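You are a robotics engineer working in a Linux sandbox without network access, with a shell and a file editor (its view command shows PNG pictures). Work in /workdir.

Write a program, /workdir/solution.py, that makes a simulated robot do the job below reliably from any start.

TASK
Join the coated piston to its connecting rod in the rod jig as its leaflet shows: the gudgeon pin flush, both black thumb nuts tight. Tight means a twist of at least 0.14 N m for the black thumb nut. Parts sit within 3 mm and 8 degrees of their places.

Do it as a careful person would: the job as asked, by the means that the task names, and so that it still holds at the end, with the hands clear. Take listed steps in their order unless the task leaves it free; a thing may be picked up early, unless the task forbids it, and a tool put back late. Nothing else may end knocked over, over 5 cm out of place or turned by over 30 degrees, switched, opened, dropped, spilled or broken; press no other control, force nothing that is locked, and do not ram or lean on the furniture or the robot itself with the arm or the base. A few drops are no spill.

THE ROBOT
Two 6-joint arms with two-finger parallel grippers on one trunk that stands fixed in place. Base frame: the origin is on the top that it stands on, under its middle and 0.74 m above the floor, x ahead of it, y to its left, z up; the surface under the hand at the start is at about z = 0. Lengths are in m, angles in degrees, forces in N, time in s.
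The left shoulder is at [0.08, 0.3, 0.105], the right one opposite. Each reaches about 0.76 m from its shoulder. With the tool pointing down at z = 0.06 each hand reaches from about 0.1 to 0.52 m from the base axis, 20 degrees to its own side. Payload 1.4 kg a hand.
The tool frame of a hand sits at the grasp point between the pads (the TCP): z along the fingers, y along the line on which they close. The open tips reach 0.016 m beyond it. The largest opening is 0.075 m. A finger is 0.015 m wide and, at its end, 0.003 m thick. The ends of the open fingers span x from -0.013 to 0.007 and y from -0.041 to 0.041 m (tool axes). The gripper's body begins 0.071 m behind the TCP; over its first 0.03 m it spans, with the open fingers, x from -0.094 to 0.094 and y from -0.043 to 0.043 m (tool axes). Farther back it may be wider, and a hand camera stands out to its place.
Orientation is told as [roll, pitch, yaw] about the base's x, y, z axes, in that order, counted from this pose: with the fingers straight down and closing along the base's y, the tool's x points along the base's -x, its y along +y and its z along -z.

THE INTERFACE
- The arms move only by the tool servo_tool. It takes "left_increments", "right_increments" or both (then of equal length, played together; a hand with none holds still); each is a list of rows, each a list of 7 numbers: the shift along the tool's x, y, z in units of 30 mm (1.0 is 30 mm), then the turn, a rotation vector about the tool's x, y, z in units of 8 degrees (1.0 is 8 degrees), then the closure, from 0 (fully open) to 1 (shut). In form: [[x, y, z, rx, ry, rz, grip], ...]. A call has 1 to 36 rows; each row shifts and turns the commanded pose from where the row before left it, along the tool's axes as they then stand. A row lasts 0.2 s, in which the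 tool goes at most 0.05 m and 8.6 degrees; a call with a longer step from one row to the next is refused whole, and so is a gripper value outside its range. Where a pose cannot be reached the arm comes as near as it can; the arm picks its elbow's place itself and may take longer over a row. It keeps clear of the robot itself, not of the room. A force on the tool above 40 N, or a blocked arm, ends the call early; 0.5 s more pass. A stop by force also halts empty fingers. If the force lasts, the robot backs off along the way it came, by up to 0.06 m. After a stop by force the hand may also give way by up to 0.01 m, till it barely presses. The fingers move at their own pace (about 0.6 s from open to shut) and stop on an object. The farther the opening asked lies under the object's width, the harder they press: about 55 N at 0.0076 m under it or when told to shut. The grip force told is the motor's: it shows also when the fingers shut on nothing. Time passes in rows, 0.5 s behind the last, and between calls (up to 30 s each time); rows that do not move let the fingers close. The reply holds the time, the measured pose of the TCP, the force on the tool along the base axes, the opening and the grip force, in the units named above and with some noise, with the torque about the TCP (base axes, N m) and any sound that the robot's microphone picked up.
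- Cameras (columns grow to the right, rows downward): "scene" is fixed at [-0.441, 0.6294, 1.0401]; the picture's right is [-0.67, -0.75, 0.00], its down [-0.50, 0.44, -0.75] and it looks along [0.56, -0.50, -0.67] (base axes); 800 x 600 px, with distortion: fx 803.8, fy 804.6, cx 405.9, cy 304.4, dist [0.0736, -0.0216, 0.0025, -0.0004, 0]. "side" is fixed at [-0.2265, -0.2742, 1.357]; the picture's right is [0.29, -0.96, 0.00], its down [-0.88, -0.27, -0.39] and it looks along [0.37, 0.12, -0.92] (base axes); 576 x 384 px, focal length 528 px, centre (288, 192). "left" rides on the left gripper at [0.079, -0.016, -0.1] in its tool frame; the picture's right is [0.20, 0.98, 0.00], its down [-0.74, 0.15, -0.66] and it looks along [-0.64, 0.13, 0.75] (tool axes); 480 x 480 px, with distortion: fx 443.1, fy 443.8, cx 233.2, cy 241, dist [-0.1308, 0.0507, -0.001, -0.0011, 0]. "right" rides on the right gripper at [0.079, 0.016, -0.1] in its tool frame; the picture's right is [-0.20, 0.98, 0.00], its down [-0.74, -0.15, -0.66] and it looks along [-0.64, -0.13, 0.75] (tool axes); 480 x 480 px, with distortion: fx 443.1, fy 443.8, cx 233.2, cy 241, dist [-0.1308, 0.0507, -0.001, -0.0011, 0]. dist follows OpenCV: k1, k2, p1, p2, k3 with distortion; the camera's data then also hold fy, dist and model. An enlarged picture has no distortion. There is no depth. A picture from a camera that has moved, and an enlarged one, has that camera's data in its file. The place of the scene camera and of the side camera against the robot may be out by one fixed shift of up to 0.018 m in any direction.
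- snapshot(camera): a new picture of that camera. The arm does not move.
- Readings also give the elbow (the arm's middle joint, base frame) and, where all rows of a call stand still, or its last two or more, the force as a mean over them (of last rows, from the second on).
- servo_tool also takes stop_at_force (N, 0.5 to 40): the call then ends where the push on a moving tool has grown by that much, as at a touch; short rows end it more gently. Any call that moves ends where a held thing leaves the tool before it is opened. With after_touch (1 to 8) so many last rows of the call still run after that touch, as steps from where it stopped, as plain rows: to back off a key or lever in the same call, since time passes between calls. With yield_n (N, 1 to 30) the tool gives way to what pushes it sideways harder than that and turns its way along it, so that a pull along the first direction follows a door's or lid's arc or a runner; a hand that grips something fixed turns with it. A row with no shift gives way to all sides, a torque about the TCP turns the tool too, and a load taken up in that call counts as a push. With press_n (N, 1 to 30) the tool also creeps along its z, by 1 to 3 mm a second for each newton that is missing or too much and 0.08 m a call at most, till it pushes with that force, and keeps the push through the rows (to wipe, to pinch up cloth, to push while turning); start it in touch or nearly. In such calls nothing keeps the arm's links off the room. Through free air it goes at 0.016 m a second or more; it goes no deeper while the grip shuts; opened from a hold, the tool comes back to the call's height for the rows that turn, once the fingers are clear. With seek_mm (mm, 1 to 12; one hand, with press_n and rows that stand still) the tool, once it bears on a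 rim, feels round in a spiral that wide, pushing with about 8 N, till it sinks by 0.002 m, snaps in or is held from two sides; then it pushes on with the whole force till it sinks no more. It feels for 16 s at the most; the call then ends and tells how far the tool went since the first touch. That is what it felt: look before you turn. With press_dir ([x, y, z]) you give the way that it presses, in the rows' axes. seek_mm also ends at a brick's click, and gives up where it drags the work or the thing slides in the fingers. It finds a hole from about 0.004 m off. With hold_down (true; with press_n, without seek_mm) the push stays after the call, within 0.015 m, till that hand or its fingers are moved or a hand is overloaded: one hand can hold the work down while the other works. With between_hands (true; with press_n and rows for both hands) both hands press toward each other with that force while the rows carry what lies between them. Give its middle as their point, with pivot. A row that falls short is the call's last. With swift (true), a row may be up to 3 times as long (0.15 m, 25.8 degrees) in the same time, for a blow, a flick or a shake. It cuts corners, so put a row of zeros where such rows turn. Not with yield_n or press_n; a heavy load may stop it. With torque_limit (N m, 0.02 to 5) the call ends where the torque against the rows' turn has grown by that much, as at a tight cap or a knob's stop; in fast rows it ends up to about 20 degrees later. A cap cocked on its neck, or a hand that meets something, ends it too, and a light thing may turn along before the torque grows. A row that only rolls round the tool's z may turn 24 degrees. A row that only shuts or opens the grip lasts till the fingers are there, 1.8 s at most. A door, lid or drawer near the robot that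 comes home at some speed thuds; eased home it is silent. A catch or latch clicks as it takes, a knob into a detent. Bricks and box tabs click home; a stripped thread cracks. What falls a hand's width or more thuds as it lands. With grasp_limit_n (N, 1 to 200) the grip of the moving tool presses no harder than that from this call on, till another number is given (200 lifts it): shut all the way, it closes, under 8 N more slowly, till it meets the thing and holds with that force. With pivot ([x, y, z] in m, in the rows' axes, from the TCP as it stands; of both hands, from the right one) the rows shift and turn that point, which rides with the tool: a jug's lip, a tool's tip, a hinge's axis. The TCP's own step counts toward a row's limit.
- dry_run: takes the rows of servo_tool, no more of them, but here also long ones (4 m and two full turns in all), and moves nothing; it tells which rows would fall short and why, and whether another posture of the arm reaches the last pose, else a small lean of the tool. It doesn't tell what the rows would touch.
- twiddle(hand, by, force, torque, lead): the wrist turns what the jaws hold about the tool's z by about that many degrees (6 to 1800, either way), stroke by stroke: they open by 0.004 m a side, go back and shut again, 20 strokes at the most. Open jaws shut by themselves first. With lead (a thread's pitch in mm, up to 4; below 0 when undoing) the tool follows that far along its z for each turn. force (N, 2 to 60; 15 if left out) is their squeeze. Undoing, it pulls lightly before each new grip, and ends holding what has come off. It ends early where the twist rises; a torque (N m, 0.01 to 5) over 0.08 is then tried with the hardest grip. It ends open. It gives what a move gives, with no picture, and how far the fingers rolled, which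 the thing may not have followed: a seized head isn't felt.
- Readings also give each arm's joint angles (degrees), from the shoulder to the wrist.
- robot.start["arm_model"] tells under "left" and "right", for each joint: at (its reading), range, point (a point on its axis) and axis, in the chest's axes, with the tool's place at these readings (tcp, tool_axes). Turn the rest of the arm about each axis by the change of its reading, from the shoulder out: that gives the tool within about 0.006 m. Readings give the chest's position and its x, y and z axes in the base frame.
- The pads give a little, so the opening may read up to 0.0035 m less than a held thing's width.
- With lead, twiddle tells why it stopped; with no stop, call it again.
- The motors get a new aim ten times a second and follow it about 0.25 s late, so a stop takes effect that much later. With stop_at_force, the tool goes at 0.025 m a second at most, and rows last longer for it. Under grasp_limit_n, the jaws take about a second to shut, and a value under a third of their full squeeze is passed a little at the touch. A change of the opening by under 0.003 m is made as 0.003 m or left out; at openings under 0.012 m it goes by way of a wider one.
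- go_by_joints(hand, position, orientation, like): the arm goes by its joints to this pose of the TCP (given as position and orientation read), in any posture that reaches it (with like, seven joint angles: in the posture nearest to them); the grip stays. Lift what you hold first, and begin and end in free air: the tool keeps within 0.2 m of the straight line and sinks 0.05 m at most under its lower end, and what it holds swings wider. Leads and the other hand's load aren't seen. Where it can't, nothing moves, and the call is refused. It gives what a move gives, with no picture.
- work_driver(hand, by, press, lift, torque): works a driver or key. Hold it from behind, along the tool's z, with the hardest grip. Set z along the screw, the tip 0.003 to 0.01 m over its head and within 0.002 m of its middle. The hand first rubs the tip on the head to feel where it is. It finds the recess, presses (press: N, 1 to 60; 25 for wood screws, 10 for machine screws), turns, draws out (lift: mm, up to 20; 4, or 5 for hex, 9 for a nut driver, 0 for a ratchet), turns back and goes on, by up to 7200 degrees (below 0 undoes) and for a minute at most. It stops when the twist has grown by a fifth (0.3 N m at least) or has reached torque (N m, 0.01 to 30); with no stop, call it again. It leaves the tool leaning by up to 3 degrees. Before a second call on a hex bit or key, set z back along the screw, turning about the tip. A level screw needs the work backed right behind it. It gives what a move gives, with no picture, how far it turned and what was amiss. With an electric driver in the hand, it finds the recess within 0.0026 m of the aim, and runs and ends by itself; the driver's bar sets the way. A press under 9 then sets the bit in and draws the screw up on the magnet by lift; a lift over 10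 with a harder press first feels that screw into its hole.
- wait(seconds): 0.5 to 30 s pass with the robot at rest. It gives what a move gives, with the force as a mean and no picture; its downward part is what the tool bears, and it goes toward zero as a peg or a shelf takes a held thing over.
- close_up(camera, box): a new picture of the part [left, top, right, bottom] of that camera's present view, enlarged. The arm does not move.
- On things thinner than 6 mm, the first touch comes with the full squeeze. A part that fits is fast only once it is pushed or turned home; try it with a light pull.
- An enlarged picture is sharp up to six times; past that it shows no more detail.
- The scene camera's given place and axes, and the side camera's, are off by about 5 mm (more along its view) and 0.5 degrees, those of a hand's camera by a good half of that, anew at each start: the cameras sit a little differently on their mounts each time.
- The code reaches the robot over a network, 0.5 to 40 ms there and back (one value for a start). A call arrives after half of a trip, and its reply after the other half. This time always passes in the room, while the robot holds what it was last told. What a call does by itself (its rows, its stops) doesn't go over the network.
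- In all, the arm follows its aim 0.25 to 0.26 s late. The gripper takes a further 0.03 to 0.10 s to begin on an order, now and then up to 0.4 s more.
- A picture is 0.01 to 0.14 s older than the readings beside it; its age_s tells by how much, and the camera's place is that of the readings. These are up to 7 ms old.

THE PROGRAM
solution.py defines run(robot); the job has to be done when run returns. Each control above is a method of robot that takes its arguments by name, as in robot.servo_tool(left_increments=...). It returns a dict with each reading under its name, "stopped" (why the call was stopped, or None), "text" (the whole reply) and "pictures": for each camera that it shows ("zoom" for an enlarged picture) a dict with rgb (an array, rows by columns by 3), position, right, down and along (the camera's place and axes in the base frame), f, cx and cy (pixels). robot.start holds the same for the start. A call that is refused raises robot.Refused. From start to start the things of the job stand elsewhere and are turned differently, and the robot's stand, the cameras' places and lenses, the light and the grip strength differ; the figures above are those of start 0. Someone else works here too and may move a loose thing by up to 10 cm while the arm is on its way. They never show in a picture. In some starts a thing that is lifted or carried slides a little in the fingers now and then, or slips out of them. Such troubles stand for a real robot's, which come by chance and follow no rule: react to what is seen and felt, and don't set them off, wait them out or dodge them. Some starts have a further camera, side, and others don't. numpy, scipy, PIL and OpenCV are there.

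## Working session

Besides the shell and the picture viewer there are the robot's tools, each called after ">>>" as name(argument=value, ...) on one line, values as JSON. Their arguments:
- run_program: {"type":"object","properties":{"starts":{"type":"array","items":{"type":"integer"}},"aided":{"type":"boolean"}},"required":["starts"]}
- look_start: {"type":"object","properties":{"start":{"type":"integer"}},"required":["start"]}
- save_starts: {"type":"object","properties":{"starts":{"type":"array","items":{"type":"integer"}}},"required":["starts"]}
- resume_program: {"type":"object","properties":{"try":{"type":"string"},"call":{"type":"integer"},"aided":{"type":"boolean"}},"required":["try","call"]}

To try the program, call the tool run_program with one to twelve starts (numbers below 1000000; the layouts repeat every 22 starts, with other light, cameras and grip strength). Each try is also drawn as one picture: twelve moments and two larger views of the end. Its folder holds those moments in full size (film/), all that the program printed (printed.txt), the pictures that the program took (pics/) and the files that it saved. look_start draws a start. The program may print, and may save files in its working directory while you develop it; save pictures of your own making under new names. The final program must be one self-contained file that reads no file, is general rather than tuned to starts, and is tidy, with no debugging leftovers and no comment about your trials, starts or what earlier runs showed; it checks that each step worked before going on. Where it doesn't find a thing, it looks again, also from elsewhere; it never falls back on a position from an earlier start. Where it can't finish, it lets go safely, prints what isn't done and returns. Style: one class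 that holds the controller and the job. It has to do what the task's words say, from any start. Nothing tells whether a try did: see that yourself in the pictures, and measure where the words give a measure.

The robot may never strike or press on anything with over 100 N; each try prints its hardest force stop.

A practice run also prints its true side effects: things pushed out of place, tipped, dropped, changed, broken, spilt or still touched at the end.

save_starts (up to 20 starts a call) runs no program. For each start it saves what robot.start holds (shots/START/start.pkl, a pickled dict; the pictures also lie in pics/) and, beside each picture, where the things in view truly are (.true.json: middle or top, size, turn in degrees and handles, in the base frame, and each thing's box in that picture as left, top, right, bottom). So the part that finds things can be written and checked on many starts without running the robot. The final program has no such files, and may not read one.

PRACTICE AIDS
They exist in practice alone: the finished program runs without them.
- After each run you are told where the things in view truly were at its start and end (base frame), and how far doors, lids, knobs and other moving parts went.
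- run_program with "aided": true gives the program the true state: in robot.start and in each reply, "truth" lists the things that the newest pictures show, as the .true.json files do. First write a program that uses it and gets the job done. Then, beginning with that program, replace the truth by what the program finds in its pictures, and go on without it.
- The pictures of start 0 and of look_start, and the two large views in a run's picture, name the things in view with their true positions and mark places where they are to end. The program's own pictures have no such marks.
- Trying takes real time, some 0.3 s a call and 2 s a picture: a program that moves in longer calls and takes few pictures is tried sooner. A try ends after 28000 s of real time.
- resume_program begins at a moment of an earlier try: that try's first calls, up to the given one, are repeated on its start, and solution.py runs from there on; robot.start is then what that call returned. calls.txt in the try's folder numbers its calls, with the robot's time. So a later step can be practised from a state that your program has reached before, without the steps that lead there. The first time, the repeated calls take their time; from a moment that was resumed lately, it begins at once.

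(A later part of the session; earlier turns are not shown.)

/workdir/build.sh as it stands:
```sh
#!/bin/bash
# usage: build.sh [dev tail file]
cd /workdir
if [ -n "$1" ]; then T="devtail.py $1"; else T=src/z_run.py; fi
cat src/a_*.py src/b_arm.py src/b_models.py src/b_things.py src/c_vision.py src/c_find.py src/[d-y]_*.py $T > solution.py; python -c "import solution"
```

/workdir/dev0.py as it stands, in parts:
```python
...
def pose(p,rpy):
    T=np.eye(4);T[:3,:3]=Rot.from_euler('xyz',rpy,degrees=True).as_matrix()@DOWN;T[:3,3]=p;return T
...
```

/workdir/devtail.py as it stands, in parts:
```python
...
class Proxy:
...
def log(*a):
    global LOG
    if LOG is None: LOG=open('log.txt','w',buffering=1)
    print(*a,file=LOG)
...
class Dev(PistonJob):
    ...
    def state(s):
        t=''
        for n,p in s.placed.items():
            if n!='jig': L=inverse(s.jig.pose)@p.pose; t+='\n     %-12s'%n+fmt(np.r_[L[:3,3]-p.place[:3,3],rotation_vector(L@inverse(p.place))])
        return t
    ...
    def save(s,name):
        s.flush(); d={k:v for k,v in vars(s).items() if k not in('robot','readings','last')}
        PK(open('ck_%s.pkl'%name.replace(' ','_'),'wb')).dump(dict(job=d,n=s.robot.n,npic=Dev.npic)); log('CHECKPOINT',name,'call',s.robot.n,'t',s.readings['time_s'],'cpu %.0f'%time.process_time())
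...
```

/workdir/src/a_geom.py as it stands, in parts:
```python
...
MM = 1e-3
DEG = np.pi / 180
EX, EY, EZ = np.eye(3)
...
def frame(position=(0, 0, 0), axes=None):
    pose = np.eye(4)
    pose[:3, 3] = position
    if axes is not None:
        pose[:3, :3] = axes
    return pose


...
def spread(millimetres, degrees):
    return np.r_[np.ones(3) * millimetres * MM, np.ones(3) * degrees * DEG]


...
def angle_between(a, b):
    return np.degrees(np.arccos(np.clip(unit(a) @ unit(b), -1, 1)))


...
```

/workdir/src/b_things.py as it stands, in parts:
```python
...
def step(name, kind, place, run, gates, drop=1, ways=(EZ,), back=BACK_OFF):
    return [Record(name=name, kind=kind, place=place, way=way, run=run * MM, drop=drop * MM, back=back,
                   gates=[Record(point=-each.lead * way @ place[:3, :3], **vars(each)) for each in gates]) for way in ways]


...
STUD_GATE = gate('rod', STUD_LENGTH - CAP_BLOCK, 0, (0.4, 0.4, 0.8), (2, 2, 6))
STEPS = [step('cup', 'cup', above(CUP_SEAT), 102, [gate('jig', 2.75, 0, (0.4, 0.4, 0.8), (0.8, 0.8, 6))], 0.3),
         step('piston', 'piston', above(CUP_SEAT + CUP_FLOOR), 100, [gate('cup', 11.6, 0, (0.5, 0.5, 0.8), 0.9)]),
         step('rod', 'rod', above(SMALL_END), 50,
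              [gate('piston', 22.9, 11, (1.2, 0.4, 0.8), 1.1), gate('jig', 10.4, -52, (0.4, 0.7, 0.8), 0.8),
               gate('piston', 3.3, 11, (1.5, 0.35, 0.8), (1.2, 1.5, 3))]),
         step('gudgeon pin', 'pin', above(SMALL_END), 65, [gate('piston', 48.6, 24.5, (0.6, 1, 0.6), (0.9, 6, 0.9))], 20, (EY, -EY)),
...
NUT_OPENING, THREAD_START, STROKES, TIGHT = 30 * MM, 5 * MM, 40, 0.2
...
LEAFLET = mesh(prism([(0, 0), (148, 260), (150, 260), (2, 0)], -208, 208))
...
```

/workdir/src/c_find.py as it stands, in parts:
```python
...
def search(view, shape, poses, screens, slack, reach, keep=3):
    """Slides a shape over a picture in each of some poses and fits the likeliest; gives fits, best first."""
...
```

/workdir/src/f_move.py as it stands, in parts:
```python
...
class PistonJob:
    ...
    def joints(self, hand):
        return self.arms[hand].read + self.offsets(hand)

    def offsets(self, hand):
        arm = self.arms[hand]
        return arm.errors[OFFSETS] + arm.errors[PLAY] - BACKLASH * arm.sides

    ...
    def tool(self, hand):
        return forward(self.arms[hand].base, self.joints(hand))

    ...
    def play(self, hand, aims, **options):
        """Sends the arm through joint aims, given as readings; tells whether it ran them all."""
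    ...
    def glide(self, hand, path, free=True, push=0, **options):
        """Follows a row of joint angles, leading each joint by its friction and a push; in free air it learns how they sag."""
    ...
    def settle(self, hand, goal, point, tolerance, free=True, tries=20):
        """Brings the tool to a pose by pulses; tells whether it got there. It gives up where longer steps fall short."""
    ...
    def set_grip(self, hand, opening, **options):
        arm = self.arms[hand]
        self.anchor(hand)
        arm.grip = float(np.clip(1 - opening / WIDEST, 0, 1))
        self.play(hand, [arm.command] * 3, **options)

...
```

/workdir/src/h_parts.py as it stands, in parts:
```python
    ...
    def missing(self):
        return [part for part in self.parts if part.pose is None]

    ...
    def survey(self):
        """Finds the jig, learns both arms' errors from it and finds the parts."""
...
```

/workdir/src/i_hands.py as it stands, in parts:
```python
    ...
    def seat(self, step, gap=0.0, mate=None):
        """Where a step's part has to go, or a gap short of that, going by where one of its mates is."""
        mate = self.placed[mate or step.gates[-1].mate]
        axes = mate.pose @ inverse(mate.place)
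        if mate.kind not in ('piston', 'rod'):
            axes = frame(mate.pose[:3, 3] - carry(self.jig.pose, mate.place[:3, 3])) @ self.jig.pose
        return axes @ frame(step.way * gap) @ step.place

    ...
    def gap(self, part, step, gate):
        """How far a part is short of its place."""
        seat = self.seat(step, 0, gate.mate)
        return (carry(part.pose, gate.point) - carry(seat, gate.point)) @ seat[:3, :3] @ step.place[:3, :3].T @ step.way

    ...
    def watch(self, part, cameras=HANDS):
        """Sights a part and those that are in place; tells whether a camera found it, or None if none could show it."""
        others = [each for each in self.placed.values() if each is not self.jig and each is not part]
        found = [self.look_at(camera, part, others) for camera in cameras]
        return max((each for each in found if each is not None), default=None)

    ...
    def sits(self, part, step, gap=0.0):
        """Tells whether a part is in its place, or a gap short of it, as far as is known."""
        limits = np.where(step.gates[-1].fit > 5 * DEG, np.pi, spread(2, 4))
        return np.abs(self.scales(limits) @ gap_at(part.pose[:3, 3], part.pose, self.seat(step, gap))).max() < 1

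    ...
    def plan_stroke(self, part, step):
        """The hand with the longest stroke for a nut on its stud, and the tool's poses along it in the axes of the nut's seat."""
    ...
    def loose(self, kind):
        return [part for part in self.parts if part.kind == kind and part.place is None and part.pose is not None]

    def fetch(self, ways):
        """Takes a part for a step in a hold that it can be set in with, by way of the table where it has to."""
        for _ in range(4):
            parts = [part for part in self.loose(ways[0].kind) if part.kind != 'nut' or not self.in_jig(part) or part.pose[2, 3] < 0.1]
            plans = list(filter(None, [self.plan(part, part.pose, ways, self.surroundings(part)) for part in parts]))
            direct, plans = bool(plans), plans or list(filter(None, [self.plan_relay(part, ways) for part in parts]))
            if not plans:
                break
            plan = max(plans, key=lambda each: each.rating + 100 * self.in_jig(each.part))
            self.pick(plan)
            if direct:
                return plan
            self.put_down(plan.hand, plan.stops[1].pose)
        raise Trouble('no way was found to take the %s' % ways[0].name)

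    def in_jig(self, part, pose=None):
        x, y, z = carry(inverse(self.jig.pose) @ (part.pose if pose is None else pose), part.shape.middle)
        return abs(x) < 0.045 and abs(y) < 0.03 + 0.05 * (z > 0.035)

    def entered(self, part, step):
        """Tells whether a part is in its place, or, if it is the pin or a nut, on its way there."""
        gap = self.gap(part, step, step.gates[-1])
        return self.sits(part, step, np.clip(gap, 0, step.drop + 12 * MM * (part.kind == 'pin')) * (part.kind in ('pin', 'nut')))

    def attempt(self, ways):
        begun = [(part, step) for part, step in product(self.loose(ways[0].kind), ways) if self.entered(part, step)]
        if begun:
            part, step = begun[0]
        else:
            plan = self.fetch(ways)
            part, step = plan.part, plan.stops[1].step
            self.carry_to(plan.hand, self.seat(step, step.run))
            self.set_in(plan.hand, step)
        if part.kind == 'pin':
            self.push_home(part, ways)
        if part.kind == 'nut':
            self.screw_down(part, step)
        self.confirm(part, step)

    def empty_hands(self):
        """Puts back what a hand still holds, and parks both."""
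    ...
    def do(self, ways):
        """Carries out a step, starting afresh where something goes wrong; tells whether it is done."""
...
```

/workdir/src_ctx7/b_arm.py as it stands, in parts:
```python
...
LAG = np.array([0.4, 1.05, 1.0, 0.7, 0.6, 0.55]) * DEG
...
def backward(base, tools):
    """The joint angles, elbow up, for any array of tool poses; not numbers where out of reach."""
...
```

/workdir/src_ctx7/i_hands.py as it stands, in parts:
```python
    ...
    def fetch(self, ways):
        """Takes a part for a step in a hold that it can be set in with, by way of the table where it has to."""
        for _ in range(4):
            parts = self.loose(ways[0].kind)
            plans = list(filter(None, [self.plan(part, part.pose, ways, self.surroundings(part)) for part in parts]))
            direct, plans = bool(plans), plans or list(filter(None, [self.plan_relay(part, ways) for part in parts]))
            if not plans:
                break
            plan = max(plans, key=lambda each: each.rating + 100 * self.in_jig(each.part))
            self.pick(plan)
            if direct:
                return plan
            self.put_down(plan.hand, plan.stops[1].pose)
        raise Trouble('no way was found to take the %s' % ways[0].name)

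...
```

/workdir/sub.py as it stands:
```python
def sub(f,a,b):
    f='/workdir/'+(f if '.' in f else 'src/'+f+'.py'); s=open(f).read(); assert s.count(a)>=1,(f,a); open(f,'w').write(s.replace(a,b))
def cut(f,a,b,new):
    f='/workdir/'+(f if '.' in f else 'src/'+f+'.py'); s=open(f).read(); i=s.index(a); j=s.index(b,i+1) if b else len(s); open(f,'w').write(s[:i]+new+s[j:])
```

```bash
cd /workdir; python - <<'EOF'
from sub import *
f='i_hands'
sub(f,'''            parts = [part for part in self.loose(ways[0].kind) if part.kind != 'nut' or not self.in_jig(part) or part.pose[2, 3] < 0.1]
''','''            parts = self.loose(ways[0].kind)
''')
cut(f,"        gap = self.gap(part, step, step.gates[-1])\n        return self.sits(","    def attempt(",'''        gap = self.gap(part, step, step.gates[-1])
        if part.kind == 'nut':
            return gap < STUD_GATE.contact and np.linalg.norm(part.pose[:3, 3] - self.seat(step, max(gap, 0))[:3, 3]) < 4 * MM
        return self.sits(part, step, np.clip(gap, 0, step.drop + 12 * MM) * (part.kind == 'pin'))

''')
EOF
cat > dev7.py <<'EOF'
def torque_test(j,part,step):
    hand,stroke=j.plan_stroke(part,step); arm=j.arms[hand]; tools=j.seat(step,0)@stroke; lifted=frame(EZ*3*MM); n=len(tools); tools=tools[n//2-9:n//2+9]
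    for G in (0,6,10,20,0,30,45,200):
        here=np.argmax(tools[:,:3,0]@j.tool(hand)[:3,0])
        if G==0 and angle_between(j.tool(hand)[:3,0],tools[here,:3,0])>8: j.glide(hand,backward(arm.base,lifted@j.seat(step,0)@stroke[[k for k in range(n) if k>n//2+8 and k<=np.argmax((j.seat(step,0)@stroke)[:,:3,0]@j.tool(hand)[:3,0])][::-1]+[n//2+8]])); here=np.argmax(tools[:,:3,0]@j.tool(hand)[:3,0])
        j.glide(hand,backward(arm.base,np.r_[lifted@tools[here:0:-1],tools[:1]])); j.watch(part); j.settle(hand,tools[0],tools[0][:3,3],spread(1.2,1.5),False,8)
        if G: j.set_grip(hand,0,grasp_limit_n=G)
        Q=backward(arm.base,tools)
        for a,b in ((0,2),(2,4),(4,9),(9,17)):
            q=np.concatenate([np.linspace(Q[k],Q[k+1],3)[1:] for k in range(a,b)]); sides=np.sign(q-np.r_[Q[a:a+1],q[:-1]])
            aims=q-j.offsets(hand)+arm.sag+sides*LAG; ok=j.play(hand,list(aims)); R=j.readings
            log('TQ',G,b,ok,'lag',(q[-1]-j.joints(hand))/DEG,'F',R[hand+'_force'],'M',R[hand+'_moment'],'w %.1f'%(R[hand+'_grip_width']*1e3),R[hand+'_grasp_force'],[(k,v) for k,v in R.items() if 'sound' in k or 'hear' in k])
        j.set_grip(hand,NUT_OPENING)
@guarded
def run(robot,box):
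    global ATTEMPTS
    j=Dev(Proxy(robot)); box.append(j); j.survey(); log('missing',[p.kind for p in j.missing()],list(j.room),j.room['leaflet'][0] is LEAFLET); j.save('survey')
    for st in STEPS:
        ATTEMPTS=dict(nut=2,pin=2).get(st[0].kind,3)
        ok=j.do(st); log('STEP',st[0].name,ok,j.state()); j.save(st[0].name)
        if not ok:
            print('FAILED',st[0].name)
            if st[0].kind not in('pin',): break
            j.empty_hands()
    if st[0].kind=='nut' and 0<len(p:=[p for p in j.parts if p.kind=='nut' and j.entered(p,st[0])]): torque_test(j,p[0],st[0])
    j.empty_hands()
EOF
./build.sh dev7.py
```

```text
(no output)
```

>>> run_program(starts=[1,3,4,5,6,7])

```text
start 1: the program ran to its end; ended at 2674 s after 1747 calls; force stops 0; side effects: none; picture: runs/026_start1/film.png
truly, at the start (base frame, m): 
truly, at the end (base frame, m): crown guard middle [0.296, -0.06, 0.016], turned 79.0 degrees; coated piston middle [0.296, -0.059, 0.034], turned 0.0 degrees; connecting rod middle [0.295, -0.059, 0.086], turned -180.0 degrees; gudgeon pin middle [0.296, -0.061, 0.04], turned 0.0 degrees; bearing shell middle [0.294, -0.06, 0.103], turned 0.0 degrees; shell keeper middle [0.294, -0.06, 0.112], turned 180.0 degrees; bearing shell middle [0.293, -0.06, 0.123], turned 180.0 degrees; rod cap middle [0.293, -0.06, 0.125], turned 179.0 degrees; black thumb nut middle [0.321, -0.06, 0.141], turned 172.0 degrees; black thumb nut middle [0.265, -0.06, 0.139], turned -17.0 degrees; wide bright piston middle [0.277, 0.335, 0.023], turned 10.0 degrees; steel piston pin middle [0.272, -0.53, 0.167], turned 0.0 degrees; steel piston pin middle [0.346, -0.53, 0.167], turned 0.0 degrees; narrow bright piston middle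 [0.195, 0.335, 0.02], turned -20.0 degrees; narrow bright piston middle [0.277, 0.43, 0.02], turned -130.0 degrees; grey pin tray middle [0.29, -0.55, 0.143], turned 0.0 degrees
At the rod: the rod is not in the hand.
The right arm was stopped: stopped in row 29 (right hand): the torque grew by the amount asked; the commanded pose is now the measured one
The right arm was stopped: stopped in row 28 (right hand): the held thing left the tool; the commanded pose is now the measured one
The right arm was stopped: stopped in row 17 (right hand): the torque grew by the amount asked; the commanded pose is now the measured one
cpu 246

start 3: the program ran to its end; ended at 2095 s after 1179 calls; force stops 0; side effects: none; picture: runs/026_start3/film.png
truly, at the start (base frame, m): 
truly, at the end (base frame, m): crown guard middle [0.345, -0.109, 0.016], turned 115.0 degrees; coated piston middle [0.346, -0.109, 0.034], turned 0.0 degrees; connecting rod middle [0.346, -0.109, 0.086], turned -180.0 degrees; gudgeon pin middle [0.562, -0.385, 0.008], turned -132.0 degrees; bearing shell middle [0.344, -0.11, 0.103], turned -180.0 degrees; shell keeper middle [0.344, -0.11, 0.112], turned 0.0 degrees; bearing shell middle [0.343, -0.11, 0.123], turned -180.0 degrees; rod cap middle [0.343, -0.11, 0.125], turned 1.0 degrees; black thumb nut middle [0.37, -0.11, 0.141], turned -167.0 degrees; black thumb nut middle [0.314, -0.11, 0.138], turned 174.0 degrees; wide bright piston middle [0.327, 0.285, 0.023], turned 10.0 degrees; narrow bright piston middle [0.245, 0.285, 0.02], turned -20.0 degrees; wide bright piston middle [0.245, 0.38, 0.023], turned -65.0 degrees; narrow bright piston middle [0.327, 0.38, 0.02], turned -130.0 degrees; ribbed parts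 rest middle [0.265, -0.31, 0.005], turned -90.0 degrees; steel piston pin middle [0.322, -0.58, 0.167], turned 0.0 degrees
At the gudgeon pin: no way was found to take the gudgeon pin.
At the gudgeon pin: no way was found to take the gudgeon pin.
FAILED gudgeon pin
The right arm was stopped: stopped in row 33 (right hand): the torque grew by the amount asked; the commanded pose is now the measured one
The right arm was stopped: stopped in row 12 (right hand): the torque grew by the amount asked; the commanded pose is now the measured one
The right arm was stopped: stopped in row 11 (right hand): the held thing left the tool; the commanded pose is now the measured one
The right arm was stopped: stopped in row 11 (right hand): the held thing left the tool; the commanded pose is now the measured one
cpu 185

start 4: the program ran to its end; ended at 1718 s after 1322 calls; force stops 0; side effects: none; picture: runs/026_start4/film.png
truly, at the start (base frame, m): 
truly, at the end (base frame, m): crown guard middle [0.295, -0.06, 0.016], turned -46.0 degrees; coated piston middle [0.296, -0.06, 0.034], turned 0.0 degrees; connecting rod middle [0.296, -0.06, 0.086], turned 180.0 degrees; gudgeon pin middle [0.296, -0.061, 0.04], turned 0.0 degrees; bearing shell middle [0.295, -0.06, 0.103], turned 0.0 degrees; shell keeper middle [0.295, -0.061, 0.112], turned 0.0 degrees; bearing shell middle [0.295, -0.062, 0.123], turned 180.0 degrees; rod cap middle [0.414, -0.049, 0.011], turned 95.0 degrees; black thumb nut middle [0.196, -0.122, 0.01], turned -158.0 degrees; black thumb nut middle [0.276, -0.273, 0.01], turned 86.0 degrees; wide bright piston middle [0.277, 0.335, 0.023], turned 10.0 degrees; steel piston pin middle [0.272, -0.53, 0.167], turned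 0.0 degrees; steel piston pin middle [0.346, -0.53, 0.167], turned 0.0 degrees; narrow bright piston middle [0.195, 0.335, 0.02], turned -20.0 degrees; ribbed parts rest middle [0.215, -0.26, 0.005], turned -90.0 degrees; narrow bright piston middle [0.277, 0.43, 0.02], turned -130.0 degrees
At the gudgeon pin: the pin is not where it was.
The left arm was stopped: out of reach
The left arm was stopped: out of reach
At the cap: the cap did not go home.
At the cap: the cap did not go home.
At the cap: the cap did not go home.
FAILED cap
cpu 231

start 5: the program ran to its end; ended at 2327 s after 1516 calls; force stops 0; side effects: none; picture: runs/026_start5/film.png
truly, at the start (base frame, m): 
truly, at the end (base frame, m): crown guard middle [0.345, -0.211, 0.015], turned 50.0 degrees; coated piston middle [0.345, -0.211, 0.033], turned 0.0 degrees; connecting rod middle [0.345, -0.211, 0.086], turned 180.0 degrees; gudgeon pin middle [0.346, -0.209, 0.04], turned 0.0 degrees; bearing shell middle [0.344, -0.21, 0.103], turned 180.0 degrees; shell keeper middle [0.344, -0.21, 0.112], turned 0.0 degrees; bearing shell middle [0.343, -0.211, 0.123], turned 0.0 degrees; rod cap middle [0.343, -0.211, 0.125], turned 0.0 degrees; black thumb nut middle [0.315, -0.21, 0.139], turned -131.0 degrees; black thumb nut middle [0.371, -0.21, 0.14], turned -142.0 degrees; narrow bright piston middle [0.327, 0.28, 0.02], turned -130.0 degrees; wide bright piston middle [0.245, 0.28, 0.023], turned -65.0 degrees; wide bright piston middle [0.327, 0.185, 0.023], turned 10.0 degrees; narrow bright piston middle [0.245, 0.185, 0.02], turned -20.0 degrees; ribbed parts rest middle [0.257, -0.41, 0.005], turned -86.0 degrees; marking pallet middle [0.345, 0.46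, 0.045], turned -90.0 degrees
At the journal: the spool is not in the hand.
The right arm was stopped: stopped in row 11 (right hand): the arm was blocked (forearm on something outside); the commanded pose is now the measured one
The right arm was stopped: stopped in row 5 (right hand): the arm was blocked (forearm on something outside); the commanded pose is now the measured one
The right arm was stopped: stopped in row 5 (right hand): the arm was blocked (forearm on something outside); the commanded pose is now the measured one
At the journal: the spool is not in the hand.
The right arm was stopped: stopped in row 15 (right hand): the arm was blocked (forearm on something outside); the commanded pose is now the measured one
The right arm was stopped: stopped in row 3 (right hand): the arm was blocked (forearm on something outside); the commanded pose is now the measured one
The right arm was stopped: stopped in row 5 (right hand): the arm was blocked (forearm on something outside); the commanded pose is now the measured one
At the cap: the cap is not in the hand.
The left arm was stopped: out of reach
The left arm was stopped: out of reach
The left arm was stopped: out of reach
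The right arm was stopped: stopped in row 28 (right hand): the torque grew by the amount asked; the commanded pose is now the measured one
The right arm was stopped: stopped in row 22 (right hand): the torque grew by the amount asked; the commanded pose is now the measured one
cpu 245

start 6: the program ran to its end; ended at 2485 s after 1639 calls; force stops 0; side effects: none; picture: runs/026_start6/film.png
truly, at the start (base frame, m): 
truly, at the end (base frame, m): crown guard middle [0.295, -0.06, 0.016], turned 173.0 degrees; coated piston middle [0.296, -0.06, 0.034], turned 0.0 degrees; connecting rod middle [0.295, -0.06, 0.086], turned 180.0 degrees; gudgeon pin middle [0.295, -0.062, 0.04], turned 180.0 degrees; bearing shell middle [0.294, -0.06, 0.103], turned 0.0 degrees; shell keeper middle [0.294, -0.059, 0.112], turned 180.0 degrees; bearing shell middle [0.294, -0.06, 0.123], turned 180.0 degrees; rod cap middle [0.293, -0.06, 0.125], turned 179.0 degrees; black thumb nut middle [0.266, -0.06, 0.139], turned 62.0 degrees; black thumb nut middle [0.322, -0.06, 0.14], turned -65.0 degrees; wide bright piston middle [0.277, 0.335, 0.023], turned 10.0 degrees; steel piston pin middle [0.272, -0.53, 0.167], turned 0.0 degrees; steel piston pin middle [0.346, -0.53, 0.167], turned 0.0 degrees; narrow bright piston middle [0.195, 0.335, 0.02], turned -20.0 degrees; narrow bright piston middle [0.277, 0.43, 0.02], turned -130.0 degrees; ribbed parts rest middle [0.215, -0.26, 0.005], turned -90.0 degrees
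At the piston: the piston is not where it was.
The right arm was stopped: stopped in row 7 (right hand): the torque grew by the amount asked; the commanded pose is now the measured one
At the far nut: the nut is not in the hand.
The right arm was stopped: stopped in row 16 (right hand): the torque grew by the amount asked; the commanded pose is now the measured one
cpu 244

start 7: the program ran to its end; ended at 1807 s after 1056 calls; force stops 0; side effects: none; picture: runs/026_start7/film.png
truly, at the start (base frame, m): 
truly, at the end (base frame, m): crown guard middle [0.295, -0.059, 0.016], turned 19.0 degrees; coated piston middle [0.295, -0.059, 0.034], turned 0.0 degrees; connecting rod middle [0.296, -0.059, 0.086], turned -180.0 degrees; gudgeon pin middle [0.279, 0.032, 0.008], turned -176.0 degrees; bearing shell middle [0.294, -0.059, 0.103], turned 0.0 degrees; shell keeper middle [0.294, -0.06, 0.112], turned -179.0 degrees; bearing shell middle [0.292, -0.06, 0.123], turned -180.0 degrees; rod cap middle [0.292, -0.06, 0.125], turned -180.0 degrees; black thumb nut middle [0.319, -0.06, 0.142], turned 83.0 degrees; black thumb nut middle [0.264, -0.06, 0.137], turned 56.0 degrees; wide bright piston middle [0.277, 0.335, 0.023], turned 10.0 degrees; steel piston pin middle [0.346, -0.53, 0.167], turned 0.0 degrees; steel piston pin middle [0.272, -0.53, 0.167], turned 0.0 degrees; narrow bright piston middle [0.195, 0.335, 0.02], turned -20.0 degrees; narrow bright piston middle [0.277, 0.43, 0.02], turned -130.0 degrees; ribbed parts rest middle [0.215, -0.26, 0.005], turned -90.0 degrees
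The right arm was stopped: stopped in row 25 (right hand): the held thing left the tool; the commanded pose is now the measured one
At the gudgeon pin: the pin is not in the hand.
The right arm was stopped: stopped in row 33 (right hand): the torque grew by the amount asked; the commanded pose is now the measured one
The right arm was stopped: stopped in row 11 (right hand): the torque grew by the amount asked; the commanded pose is now the measured one
cpu 197
```

```bash
cd /workdir
sed -n '/PICK nut near/,$p' runs/026_start6/log.txt | grep -v "^  grip\|^     \|settle" | awk '/^  #/{if($2=="l"){sub(/jig.*nut/,"nut"); print substr($0,1,70)}; next} /stroke/{sub(/.stopped in row/,"row"); sub(/; the commanded.*one/,""); sub(/q \[[^]]*\]/,"")} {print substr($0,1,190)}' | head -120
```

```text
PICK nut near nut right 17.6 at [ 294.95 -378.37    0.05] tilts [14, 14] tcp [-3.07 -3.07 22.47] z [ 0.18  0.18 -0.97] x [-0.68 -0.68 -0.26] way [0. 0. 1.] cpu 151
 watcher True az 132 el 9 d 272
  #362 l [-1.19 -2.25 20.72 |-0.57 -0.27  0.53]  rod 45/120 7.0 she 74
  #364 l [ 0.12 -0.75 18.14 |-0.86 -0.31  0.48]  rod 47/115 0.6 she 72
 watcher True az 75 el 10 d 296
  #366 l [-0.02 -0.73 17.96 |-0.65 -0.27  0.67]  rod 64/55 3.2 spo 73/
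 thread rod 13.700000000000003
  #368 l [-0.12 -0.26 15.02 |-1.05  0.13  0.06]  rod 70/57 2.7 spo 73/
  #370 l [ 0.04 -0.06 10.75 |-1.59  0.66 -0.13]  rod 69/58 1.1 spo 69/
 through
  #372 l [ 0.01 -0.04  5.39 |-1.00  0.51  0.50]  rod 49/66 1.9 spo 74/
STROKE PLAN right 138 tilt 10 q [ 48.04  12.23  -6.55  80.84   9.95 -64.93  46.34  11.98  -6.01  74.79   1.02  -0.87  44.59  12.22  -6.47  80.51  -8.09  62.94]
 watcher True az 147 el 34 d 253
  #373 l [ 0.20  0.03  5.69 | 0.40  0.92  0.78]  nut 71/168 1.2
  stroke True None  lag [ 0.05 -0.35  0.26 -0.06  0.3   0.19] F [-0.7, -0.8, -1.0] M [0.02, 0.02, 0.07] w 0.0191 []
TURN False
  #375 l [ 0.40 -0.07  5.48 |-0.02  0.57  0.41]  nut 68/153 0.5
  stroke True None  lag [ 0.05  0.03 -0.07  0.25  0.43  0.39] F [0.0, -0.3, -0.7] M [0.08, 0.03, 0.03] w 0.0191 []
TURN False
  #377 l [ 0.23  0.15  4.58 |-0.32  0.40  0.26]  nut 71/147 1.5
  stroke True None  lag [-0.02  0.03  0.09  0.24  0.33  0.41] F [0.2, 0.1, 0.6] M [0.03, 0.06, 0.05] w 0.0189 []
TURN False
  #379 l [-0.17  0.47  4.49 |-0.30  0.19  0.58]  nut 71/147 0.7
  stroke True None  lag [ 0.11 -0.23  0.22  0.01  0.16  0.6 ] F [-1.7, -2.3, -0.6] M [0.09, 0.04, 0.07] w 0.0182 []
TURN False
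  #381 l [ 0.03  0.33  4.12 |-0.26  0.40  0.78]  nut 75/159 0.6
  stroke True None  lag [ 0.04 -0.28  0.21  0.14  0.27  0.49] F [0.7, 0.4, 0.2] M [0.08, 0.04, 0.05] w 0.0182 []
TURN False
  #383 l [ 0.19 -0.00  4.14 |-0.42  0.33  0.62]  nut 69/150 0.9
  stroke True None  lag [ 0.16 -0.15  0.09  0.33  0.3   0.49] F [-1.8, -0.7, 0.3] M [-0.02, -0.03, 0.01] w 0.0182 []
TURN False
  #385 l [-0.19  0.18  3.44 |-0.40  0.03  0.29]  nut 67/159 0.7
  stroke True None  lag [0.16 0.03 0.06 0.25 0.26 0.45] F [-1.8, -2.0, 0.2] M [-0.03, 0.03, 0.06] w 0.0182 []
TURN False
  #387 l [ 0.39 -0.33  3.56 |-0.08  0.58  1.14]  nut 70/164 0.7
  stroke True None  lag [ 0.21  0.04 -0.16  0.4   0.72  0.45] F [0.9, 0.2, -0.1] M [-0.02, 0.06, 0.04] w 0.0182 []
TURN False
  #389 l [ 0.53 -0.60  2.99 |-0.04  0.53  0.59]  nut 66/138 1.0
  stroke True None  lag [ 0.3  -0.32  0.33  0.05  0.49  0.55] F [0.3, -0.4, 0.4] M [0.05, -0.05, 0.07] w 0.0182 []
TURN False
  #391 l [ 0.04 -0.27  2.87 |-0.13  0.39  0.33]  nut 68/147 0.5
  stroke True None  lag [ 0.24 -0.41  0.29  0.09  0.26  0.64] F [1.4, 2.3, -0.6] M [0.03, -0.04, 0.04] w 0.0182 []
TURN False
  #393 l [ 0.00 -0.34  2.76 | 0.16  0.28  0.47]  nut 66/136 0.6
  stroke True None  lag [ 0.22 -0.18  0.2  -0.02  0.23  0.52] F [1.7, 1.8, 0.4] M [0.02, 0.02, 0.0] w 0.0182 []
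TURN False
  #395 l [-0.05 -0.38  2.18 | 0.02  0.33  0.65]  nut 68/149 0.6
  stroke True None  lag [ 0.14 -0.16  0.24  0.01  0.43  0.33] F [-1.0, -0.1, -0.2] M [0.06, -0.04, 0.03] w 0.0182 []
TURN False
  #397 l [-0.01 -0.35  1.78 |-0.17  0.10  0.11]  nut 68/150 0.7
  stroke True None  lag [ 0.05 -0.1   0.21  0.1   0.29  0.52] F [-0.8, -1.4, -0.2] M [0.05, -0.03, 0.06] w 0.0182 []
TURN False
  #399 l [-0.09 -0.36  1.53 | 0.01 -0.01  0.07]  nut 63/152 0.5
  stroke True None  lag [0.12 0.08 0.06 0.18 0.31 0.49] F [-0.9, -0.4, -0.4] M [0.1, -0.02, 0.02] w 0.0182 []
TURN False
  #401 l [-0.58  0.35  1.02 |-0.45 -0.18 -0.08]  nut 67/164 0.5
  stroke True None  lag [-0.05  0.    0.12  0.2   0.35  0.43] F [-0.6, -1.0, 0.2] M [0.09, -0.03, 0.07] w 0.0182 []
TURN False
  #403 l [-0.72  0.19  0.71 |-0.15 -0.13  0.13]  nut 67/165 0.7
  stroke True None  lag [-0.02 -0.11  0.07  0.14  0.41  0.3 ] F [-1.3, -2.1, 0.0] M [0.06, 0.02, 0.11] w 0.0182 []
TURN False
  #405 l [-0.53  0.30  0.67 |-0.04  0.02 -0.10]  nut 65/139 0.4
  stroke Falserow 7 (right hand): the torque grew by the amount asked  lag [ -3.03   0.1   -0.16   4.52 -13.66  93.77] F [-0.9, 0.5, 0.4] M [0.02, -0.09, -0.05] w 0.0182 []
TURN True
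  #407 l [-0.27  0.08  0.43 |-0.03  0.10 -0.10]  jig 59/168 0.3 !rod 2
  #409 l [ 1.04 -0.16 -0.21 | 0.22  0.47  0.17]  jig 57/180 0.5 !rod 2
STEP near nut True 
CHECKPOINT near nut call 1226 t 1716.9 cpu 184
PICK nut far nut right 14.5 at [ 346.34 -160.73    0.06] tilts [25, 24] tcp [-1.49 -5.55 21.58] z [ 0.11  0.41 -0.91] x [-0.23 -0.88 -0.42] way [0. 0. 1.] cpu 184
TROUBLE the nut is not in the hand
REGROUP far nut
  ident nut True #415 score 0.66 shown 1.00 colour 0.55 around 0.03 [ 345.75 -157.65   -2.7 ]
regrouped; missing []
PICK nut far nut right 13.4 at [ 345.7  -158.43    0.02] tilts [24, 25] tcp [-2.05  0.55 23.27] z [ 0.41 -0.11 -0.91] x [ 0.88 -0.23  0.42] way [0. 0. 1.] cpu 188
 watcher True az 57 el 6 d 210
  #422 l [-3.73  2.89 17.06 |-0.36  0.70  1.13]  rod 66/53 2.8 spo 74/
 watcher True az 58 el 37 d 283
  #424 l [-3.94  3.00 16.74 |-0.38  0.56  1.09]  nut 68/114 2.1
 thread rod 13.700000000000003
  #426 l [-0.16  0.13 10.64 |-1.22 -1.04 -2.19]  nut 59/109 0.9
  #428 l [-0.12 -0.29 15.97 |-0.45 -1.36 -1.61]  rod 51/62 1.6 spo 76/
  #430 l [ 0.02  0.05 15.20 |-0.62 -1.21 -1.10]  nut 66/107 0.4
  #432 l [ 0.20 -0.27 11.43 |-0.87 -1.34 -2.24]  nut 62/108 0.5
 through
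  #434 l [-0.61 -0.10  5.64 |-0.10 -1.28 -3.99]  nut 65/93 1.3
STROKE PLAN right 132 tilt 15 q [ 39.71  18.53 -14.48  78.96  13.   -60.98  40.46  15.52 -10.1   69.86  -1.45   4.74  41.09  18.89 -14.98  80.   -13.81  64.81]
 watcher True az 155 el 8 d 261
  #435 l [-1.22  0.27  4.48 | 0.63  1.19 -4.50]  !rod 40/75 4.1 spo 72
  stroke True None  lag [ 0.1   0.52 -0.74  0.52  0.11  0.45] F [-0.6, -1.7, 1.0] M [0.01, -0.05, 0.02] w 0.0189 []
TURN False
  #437 l [-0.02  0.32  4.95 |-1.01  0.73 -4.73]  rod 47/47 2.2 spo 66/
  stroke True None  lag [ 0.07  0.28 -0.59  0.62 -0.02  0.57] F [-1.3, -2.0, 0.1] M [0.0, 0.07, 0.08] w 0.0191 []
TURN False
  #439 l [-0.45  0.32  4.68 |-0.29  0.18 -4.19]  rod 52/57 0.9 spo 74/
  stroke True None  lag [ 0.    0.07 -0.2   0.21 -0.03  0.64] F [1.1, 0.4, 1.0] M [-0.04, 0.04, 0.04] w 0.0182 []
TURN False
  #441 l [-0.51  0.25  4.24 |-0.26  0.32 -4.06]  rod 57/32 0.3 spo 74/
  stroke True None  lag [-0.03  0.19 -0.35  0.37  0.06  0.7 ] F [1.1, -1.7, 0.1] M [-0.05, 0.04, 0.06] w 0.0186 []
TURN False
  #443 l [-0.67  0.25  4.02 |-0.26  0.26 -4.17]  rod 52/33 0.4 spo 74/
  stroke True None  lag [-0.02  0.15 -0.43  0.46  0.19  0.44] F [1.6, -1.3, -0.4] M [0.03, -0.01, 0.07] w 0.0191 []
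TURN False
  #445 l [-0.52  0.21  3.78 |-0.28  0.41 -4.05]  rod 60/26 0.3 spo 75/
  stroke True None  lag [ 0.11  0.24 -0.46  0.53  0.16  0.66] F [1.8, 0.5, 0.1] M [-0.05, 0.06, 0.07] w 0.0191 []
TURN False
  #447 l [-0.51  0.18  3.61 |-0.36  0.25 -4.15]  rod 47/39 0.5 spo 74/
  stroke True None  lag [ 0.08  0.72 -0.88  0.85  0.06  0.75] F [-1.1, -2.8, -0.1] M [0.0, -0.04, 0.07] w 0.0182 []
TURN False
  #449 l [-0.34  0.08  3.20 |-0.29  0.30 -5.02]  rod 57/30 0.5 spo 72/
  stroke True None  lag [ 0.14  0.64 -0.94  0.86  0.04  0.62] F [1.3, -0.8, 0.4] M [0.01, 0.05, 0.07] w 0.0184 []
TURN False
  #451 l [-0.69  0.13  2.98 |-0.27  0.27 -4.86]  rod 49/24 0.7 spo 75/
  stroke True None  lag [ 0.13  0.63 -0.81  0.79  0.12  0.64] F [2.1, 0.7, 1.8] M [0.03, -0.03, 0.04] w 0.0191 []
TURN False
  #453 l [-0.67  0.24  2.89 |-0.30  0.07 -5.16]  rod 59/37 0.5 spo 74/
  stroke True None  lag [ 0.05  0.72 -0.87  0.72  0.07  0.66] F [0.9, -0.5, 0.7] M [-0.01, 0.06, 0.02] w 0.0191 []
TURN False
  #455 l [-0.35 -0.10  2.65 |-0.51  0.04 -5.02]  rod 52/42 0.4 spo 73/
  stroke True None  lag [ 0.1   0.35 -0.61  0.46 -0.16  0.69] F [0.0, 0.3, 0.1] M [0.0, -0.01, 0.01] w 0.0182 []
TURN False
```

```bash
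cd /workdir; for s in 1 5 6 7; do echo start $s; grep "^TQ" runs/026_start$s/log.txt | python -c "
import sys,re
out={}
k=0;last=None
for l in sys.stdin:
    a=l.split(); G=a[1]
    if a[2]=='2': k+=1
    lag=[float(x) for x in re.search(r'lag \[(.*?)\]',l).group(1).split()]; M=eval(re.search(r'M (\[.*?\])',l).group(1)); w=re.search(r'w (\S+) (\S+) (.*)',l).groups()
    out.setdefault((k,G),[]).append('%5.2f/%5.2f'%(lag[5],M[2])+('' if a[3]=='True' else '!')+(' w%s f%s %s'%w if a[2]=='17' else '' if w[2]=='[]' else w[2]))
for k,v in out.items(): print('  G%-4s'%k[1],' '.join(v))
"; grep -B3 "stroke False" runs/026_start$s/log.txt | grep " l \[\|stroke False" | sed 's/jig.*nut/nut/; s/stopped in //; s/; the comm.*lag.*F/ F/' | cut -c1-150; done; cat runs/026_start7/printed.txt | tail -3 | cut -c1-100
```

```text
start 1
  G0     0.31/ 0.09  0.52/ 0.06  0.87/ 0.04  0.82/ 0.04 w30.1 f0.1 []
  G6     1.45/ 0.16  0.92/ 0.14  1.07/ 0.10  1.23/ 0.12 w18.6 f3.2 []
  G10    1.60/ 0.17  1.94/ 0.19  1.10/ 0.11  1.44/ 0.16 w18.3 f7.6 []
  G20    1.71/ 0.29  2.15/ 0.27  0.90/ 0.09  1.06/ 0.19 w18.0 f15.8 []
  G0     1.28/ 0.07  0.92/ 0.10  0.64/ 0.07  0.91/ 0.07 w30.0 f0.1 []
  G30    1.41/ 0.24  2.90/ 0.37  1.18/ 0.09  1.60/ 0.23 w17.9 f26.8 []
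  G45    1.40/ 0.16  3.78/ 0.53  1.95/ 0.25  2.00/ 0.13 w18.1 f40.1 []
  G200   2.93/ 0.33  1.20/ 0.12  4.12/ 0.56  3.57/ 0.51 w18.6 f55.5 []
  stroke False row 29 (right hand): the torque grew by the amount asked F [-2.5, -1.7, -0.5] M [-0.09, 0.0, -0.06] w 0.0185 []
  stroke False row 28 (right hand): the held thing left the tool F [-1.1, -0.6, -0.5] M [0.05, -0.04, -0.02] w 0.0 []
  stroke False row 17 (right hand): the torque grew by the amount asked F [-0.7, 0.0, -0.3] M [0.03, -0.07, -0.04] w 0.0183 []
start 5
  G0     1.03/ 0.08  0.99/ 0.07  1.11/ 0.09  1.05/ 0.08 w30.1 f0.1 []
  G6     0.80/ 0.04  1.52/ 0.13  1.44/ 0.07  1.09/ 0.09 w18.5 f3.3 []
  G10    1.05/ 0.10  1.78/ 0.22  1.12/ 0.05  0.93/ 0.09 w18.5 f8.1 []
  G20    0.14/ 0.08  2.64/ 0.32  1.17/ 0.07  0.91/ 0.09 w18.2 f18.4 []
  G0     0.98/ 0.09  0.90/ 0.02  0.92/ 0.10  0.50/ 0.07 w30.1 f0.1 []
  G30    0.07/ 0.05  3.02/ 0.37  2.63/ 0.38  2.80/ 0.32 w18.9 f32.5 []
  G45    3.26/ 0.48  2.55/ 0.27  4.01/ 0.55  3.87/ 0.49 w18.2 f42.4 []
  G200   4.31/ 0.70  4.35/ 0.57  1.72/ 0.25  1.88/ 0.23 w17.5 f56.6 []
  stroke False row 28 (right hand): the torque grew by the amount asked F [-2.3, -0.2, -0.4] M [-0.02, 0.01, -0.05] w 0.0185 []
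  stroke False row 22 (right hand): the torque grew by the amount asked F [0.2, 0.5, 0.2] M [-0.03, 0.04, -0.01] w 0.0182 []
start 6
  G0     0.16/ 0.09 -0.24/ 0.08  0.20/ 0.07  0.30/ 0.03 w30.1 f0.1 []
  G6     0.79/ 0.10  0.39/ 0.10  0.92/ 0.16  1.22/ 0.15 w19.3 f10.1 []
  G10    0.57/ 0.17  0.45/ 0.14  1.23/ 0.22  1.42/ 0.12 w19.1 f9.9 []
  G20    1.98/ 0.25  1.50/ 0.16  1.25/ 0.22  2.05/ 0.27 w17.9 f17.2 []
  G0     0.71/ 0.08  0.86/ 0.03  0.87/ 0.06  0.78/ 0.05 w29.9 f0.1 []
  G30    2.18/ 0.32  2.68/ 0.35  1.22/ 0.13  1.32/ 0.11 w18.6 f32.2 []
  G45    1.40/ 0.13  2.11/ 0.29  2.55/ 0.32  2.64/ 0.32 w18.9 f43.4 []
  G200   2.99/ 0.44  1.81/ 0.18  4.39/ 0.72  4.54/ 0.68 w17.7 f56.9 []
  stroke False row 7 (right hand): the torque grew by the amount asked F [-0.9, 0.5, 0.4] M [0.02, -0.09, -0.05] w 0.0182 []
  stroke False row 16 (right hand): the torque grew by the amount asked F [1.8, 1.4, 1.2] M [-0.05, 0.01, -0.08] w 0.0182 []
start 7
  G0     0.40/ 0.07  0.60/ 0.08  0.53/ 0.07  0.58/ 0.07 w29.9 f0.0 []
  G6     0.53/ 0.12  0.92/ 0.09  1.31/ 0.13  1.00/ 0.14 w19.8 f9.4 []
  G10    1.17/ 0.12  1.24/ 0.10  0.98/ 0.18  1.53/ 0.17 w19.1 f13.1 []
  G20    1.69/ 0.16  1.42/ 0.14  1.71/ 0.25  1.94/ 0.23 w18.9 f20.9 []
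  G0     1.01/ 0.06  0.83/ 0.08  0.63/ 0.07  0.77/ 0.07 w29.9 f0.1 []
  G30    2.48/ 0.34  1.81/ 0.23  2.27/ 0.42  2.06/ 0.27 w17.8 f27.6 []
  G45    1.77/ 0.23  3.90/ 0.53  1.40/ 0.09  1.24/ 0.09 w18.3 f42.3 []
  G200   1.43/ 0.09  2.73/ 0.45  4.11/ 0.57  3.81/ 0.48 w18.7 f56.5 []
  stroke False row 33 (right hand): the torque grew by the amount asked F [-4.0, -3.4, 0.2] M [-0.07, 0.03, -0.05] w 0.0183 []
  stroke False row 11 (right hand): the torque grew by the amount asked F [-0.2, 0.9, 1.1] M [0.02, -0.05, -0.07] w 0.018 []
The right arm was stopped: stopped in row 33 (right hand): the torque grew by the amount asked; the 
The right arm was stopped: stopped in row 11 (right hand): the torque grew by the amount asked; the 
cpu 197
```

```bash
cd /workdir; cat > nuts.py <<'EOF'
import sys,re
run=int(sys.argv[1])
for s in sys.argv[2:]:
    t=''; last=None
    for l in open('runs/%03d_start%s/log.txt'%(run,s)):
        if l.startswith('STROKE PLAN'): t+='\n  '+' '.join(l.split()[2:6])+': '
        m=re.match(r'  #\d+ \w \[(.*?)\|',l)
        if m: last=[float(x) for x in re.findall(r'-?\d+\.\d+',m.group(1))]
        if l.startswith('  stroke'): t+='%.1f'%last[2]+('' if 'True' in l[:15] else '(%s %s)'%(re.search(r'row (\d+)',l).group(1) if 'row' in l else '','T' if 'torque' in l else 'left' if 'left the' in l else l[15:90]))+' '
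        if l.startswith('TROUBLE') and t: t+=l.strip()+' '
    print('start',s,t)
EOF
python nuts.py 26 1 3 5 6 7; grep -A10 "STEP far nut" runs/026_start7/log.txt | cut -c1-80;  grep -B7 -A5 "left the tool" runs/026_start3/log.txt | sed 's/jig.*nut/nut/' | cut -c1-140 | head -30
```

```text
start 1 
  right 222 tilt 5: 5.5 5.0 4.5 3.9 3.5 3.1 2.6 2.0 1.6 1.0 0.6(29 T) 
  right 168 tilt 5: 5.5 5.3 4.6 4.6 4.5 4.1 3.1 2.8 2.4 2.3 2.0 1.6 1.4 0.5 0.1 0.1 -0.1 -0.2 0.0 -0.0(28 left) 0.6 0.9 0.9 0.9 0.8 0.9 0.7(17 T) 
  right 150 tilt 10: 
start 3 
  right 234 tilt 0: 5.5 5.1 4.6 4.1 3.5 3.2 2.6 2.1 1.6 0.9(33 T) 
  right 174 tilt 5: 5.2 4.8 4.6 4.3 3.9 3.6 3.2 3.0 2.5 2.0 1.6 0.7 -0.9 -1.5(12 T) 
  right 192 tilt 5: 
start 5 
  right 234 tilt 0: 5.6 4.8 4.2 3.7 3.3 2.7 2.4 1.8 1.3 0.7(28 T) 
  right 222 tilt 5: 4.9 4.2 4.2 3.6 3.1 2.6 1.9 1.5 1.3 1.1 0.5(22 T) 
  right 210 tilt 5: 
start 6 
  right 138 tilt 10: 5.7 5.6 4.9 4.5 4.2 4.1 3.4 3.6 3.3 2.9 2.6 2.2 1.9 1.6 0.9 0.6 0.4(7 T) TROUBLE the nut is not in the hand 
  right 132 tilt 15: 4.8 4.7 4.5 4.3 4.0 3.7 3.5 3.1 3.0 2.7 2.7 2.4 2.2 1.9 1.6 1.5 1.2 0.9(16 T) 
  right 138 tilt 15: 
start 7 
  right 234 tilt 0: 5.4 4.9 4.4 3.8 3.4 2.9 2.3 1.9 1.3 0.8(33 T) 
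  right 228 tilt 5: 5.5 5.0 4.5 4.2 3.6 3.2 2.9 2.5 1.9 1.4 1.0(11 T) 
  right 228 tilt 5: 
STEP far nut True 
     cup         [ 0.01  0.05 -0.00 |-0.00  0.00 -0.02]
     piston      [-0.30 -0.12 -0.02 | 0.05 -0.04 -0.25]
     rod         [ 1.47 -0.43  0.72 |-0.17 -1.69 -0.69]
     gudgeon pin [ 0.00  0.00  0.00 | 0.00  0.00  0.00]
     lower shell [-0.50  0.22  0.11 |-0.21 -1.84 -0.53]
     journal     [-0.70  0.38 -0.12 |-0.03 -0.54 -0.54]
     upper shell [-1.19 -0.02 -0.13 | 0.05 -2.00 -0.20]
     cap         [-0.90 -0.19 -0.01 |-0.66 -1.35 -0.30]
     near nut    [-1.14  0.07 -0.07 |-0.11 -0.56 -0.11]
     far nut     [-1.42 -0.39  1.31 | 0.01 -1.61 -0.36]
```

```bash
cd /workdir; grep "ident pin True" runs/026_start3/log.txt | cut -c1-120; for s in 1 5 6; do echo == $s; grep -B9 "is not in the hand" runs/026_start$s/log.txt | grep -v "^     \|CHECKP\|STEP\|ident" | cut -c1-165; done
```

```text
== 1
PICK rod rod left 14.0 at [320.35 107.7    7.86] tilts [0, 90] tcp [ 0.  11.8 92. ] z [ 0. -1.  0.] x [ 0. -0. -1.] way [0. 0. 1.] cpu 39
  grip left 71.5 -> 71.5 0.0
  #90 l   rod 60/379 3.8
  settle True 7 2.5 -> [-0.23  1.19 -0.67 |-0.17  0.32  0.14] F [-1.5, 0.6, -0.6]
  #91 l   rod 60/508 2.7
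  settle False 1 9.1 -> [-0.41  0.45 -7.10 |-0.51  0.72 -0.20] F [-7.2, 2.5, 0.6]
  #92 l   rod 56/546 1.1
  settle False 1 8.1 -> [-0.87  0.08 -8.10 |-0.38  1.00 -0.22] F [-5.5, 1.4, 2.1]
  grip left 0.0 -> 0.0 41.6
TROUBLE the rod is not in the hand
== 5
PICK spool journal right 17.2 at [ 140.51 -425.36   16.24] tilts [24, 15] tcp [-5.56  0.    9.17] z [ 0.26  0.   -0.97] x [-0.97  0.   -0.26] way [0. 0. 1.] cpu 131
  grip right 40.8 -> 40.6 0.1
  #295 r   spo 76/285 4.8
  settle False 3 19.2 -> [-6.45  9.70 -11.91 | 3.81  2.82 -0.24] F [-1.6, 3.7, 11.6]
  #296 r   spo 74/283 2.6
  settle False 1 30.3 -> [-9.10 13.82 -22.81 | 5.28  3.63 -0.15] F [-2.0, 7.1, 17.7]
  #297 r   spo 73/278 2.3
  settle False 1 29.5 -> [-8.57 12.80 -23.87 | 5.75  3.88 -0.31] F [-4.2, 7.3, 16.9]
  grip right 0.0 -> 0.0 21.0
TROUBLE the spool is not in the hand
--
PICK spool journal right 17.9 at [ 138.92 -423.17   16.43] tilts [26, 15] tcp [-4.01  0.    3.38] z [ 0.26  0.   -0.97] x [-0.97  0.   -0.26] way [0. 0. 1.] cpu 134
  grip right 40.8 -> 40.9 0.1
  #303 r   spo 74/335 3.4
  settle False 3 20.8 -> [-13.70 10.21 -9.44 | 4.76  3.42 -1.97] F [4.8, 8.1, 12.6]
  #304 r   spo 71/326 2.2
  settle False 2 36.0 -> [-19.00 16.84 -23.03 | 7.05  5.07 -2.52] F [-0.1, 2.3, 3.1]
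  #305 r   spo 71/326 2.6
  settle False 2 32.8 -> [-16.07 12.02 -25.26 | 6.74  4.81 -2.27] F [0.3, 2.6, 1.5]
  grip right 0.0 -> 0.0 42.8
TROUBLE the spool is not in the hand
--
PICK cap RELAY right 11.9 at [ 287.58 -217.13    0.97] tilts [41, 40] tcp [-8.55  0.   31.19] z [ 0.64 -0.   -0.77] x [ 0.77 -0.    0.64] way None cpu 159
  grip right 25.9 -> 26.6 0.1
  #361 r   jig 70/602 1.5 cap 50/289 11.5
  settle True 1 4.3 -> [ 1.20 -0.08  0.64 |-0.49 -0.19  0.00] F [-1.6, -1.0, -1.4]
  #362 r   jig 71/506 1.0 cap* 51/283 4.6
  settle False 1 7.7 -> [-2.79  3.52 -4.89 | 0.52  0.58 -0.30] F [-2.6, -3.7, 5.7]
  #363 r   jig 67/600 2.0 cap* 47/108 5.8
  settle False 1 11.2 -> [-6.36  3.22 -11.69 | 0.63  1.46  0.48] F [1.2, -2.9, 11.5]
  grip right 0.0 -> 0.0 43.1
TROUBLE the cap is not in the hand
== 6
PICK nut far nut right 14.5 at [ 346.34 -160.73    0.06] tilts [25, 24] tcp [-1.49 -5.55 21.58] z [ 0.11  0.41 -0.91] x [-0.23 -0.88 -0.42] way [0. 0. 1.] cpu 184
  grip right 30.0 -> 30.1 0.1
  #411 r   jig 64/454 2.6 nut 79/231 2.9
  settle False 20 3.4 -> [-0.65  0.32 -3.01 |-0.33 -0.20 -0.47] F [2.0, -4.8, 3.4]
  #412 r   jig 62/438 1.1 nut 80/234 0.3
  settle False 1 17.8 -> [-0.75 -6.02 -15.61 |-3.38 -0.11 -0.16] F [2.2, -9.8, 13.9]
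  #413 r   jig 58/526 1.4 nut 80/229 0.8
  settle False 1 17.5 -> [-1.32 -7.06 -15.74 |-4.01  0.14 -0.27] F [0.2, -9.7, 12.9]
  grip right 0.0 -> 0.0 31.6
TROUBLE the nut is not in the hand
```

```bash
cd /workdir; cat runs/026_start*/log.txt | grep "ident" | awk '{k=$2" "$3; n[k]++; d=$10-$12; if(!(k in m)||d<m[k])m[k]=d; if(!(k in sc)||$6<sc[k])sc[k]=$6} END{for(k in n) print k,n[k],m[k],sc[k]}' | sort; grep -h "ident.*False" runs/026_start*/log.txt | awk '$6>0.45 && $8>0.7' | cut -c1-110 | head -20; grep -h "^missing" runs/026_start*/log.txt
```

```text
cap False 1 0.17 0.73
cap True 9 0.31 0.45
cup True 6 0.33 0.59
nut False 15 0.1 0.19
nut True 13 0.27 0.66
pin False 10 0.19 0.15
pin True 6 0.4 0.63
piston True 7 0.94 0.55
rod True 7 0.75 0.54
shell True 12 0.71 0.68
spool False 2 0.96 0.68
spool True 8 0.32 0.71
  ident nut False #7 score 0.76 shown 1.00 colour 0.17 around 0.07 [ 185.74 -111.9    -0.14]
  ident cap False #9 score 0.73 shown 1.00 colour 0.76 around 0.59 [ 168.17 -317.7    -1.54]
  ident nut False #7 score 0.76 shown 1.00 colour 0.17 around 0.06 [162.93 -50.23   0.21]
  ident nut False #8 score 0.77 shown 1.00 colour 0.17 around 0.07 [162.93 -50.29   0.12]
  ident nut False #13 score 0.76 shown 1.00 colour 0.20 around 0.04 [162.91 -51.8   -1.23]
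missing [] ['furniture', 'leaflet'] True
missing ['pin'] ['furniture', 'leaflet', 'tray'] False
missing [] ['furniture', 'leaflet', 'tray'] True
missing [] ['furniture', 'leaflet'] True
missing [] ['furniture', 'leaflet', 'tray'] True
missing [] ['furniture', 'leaflet'] True
```

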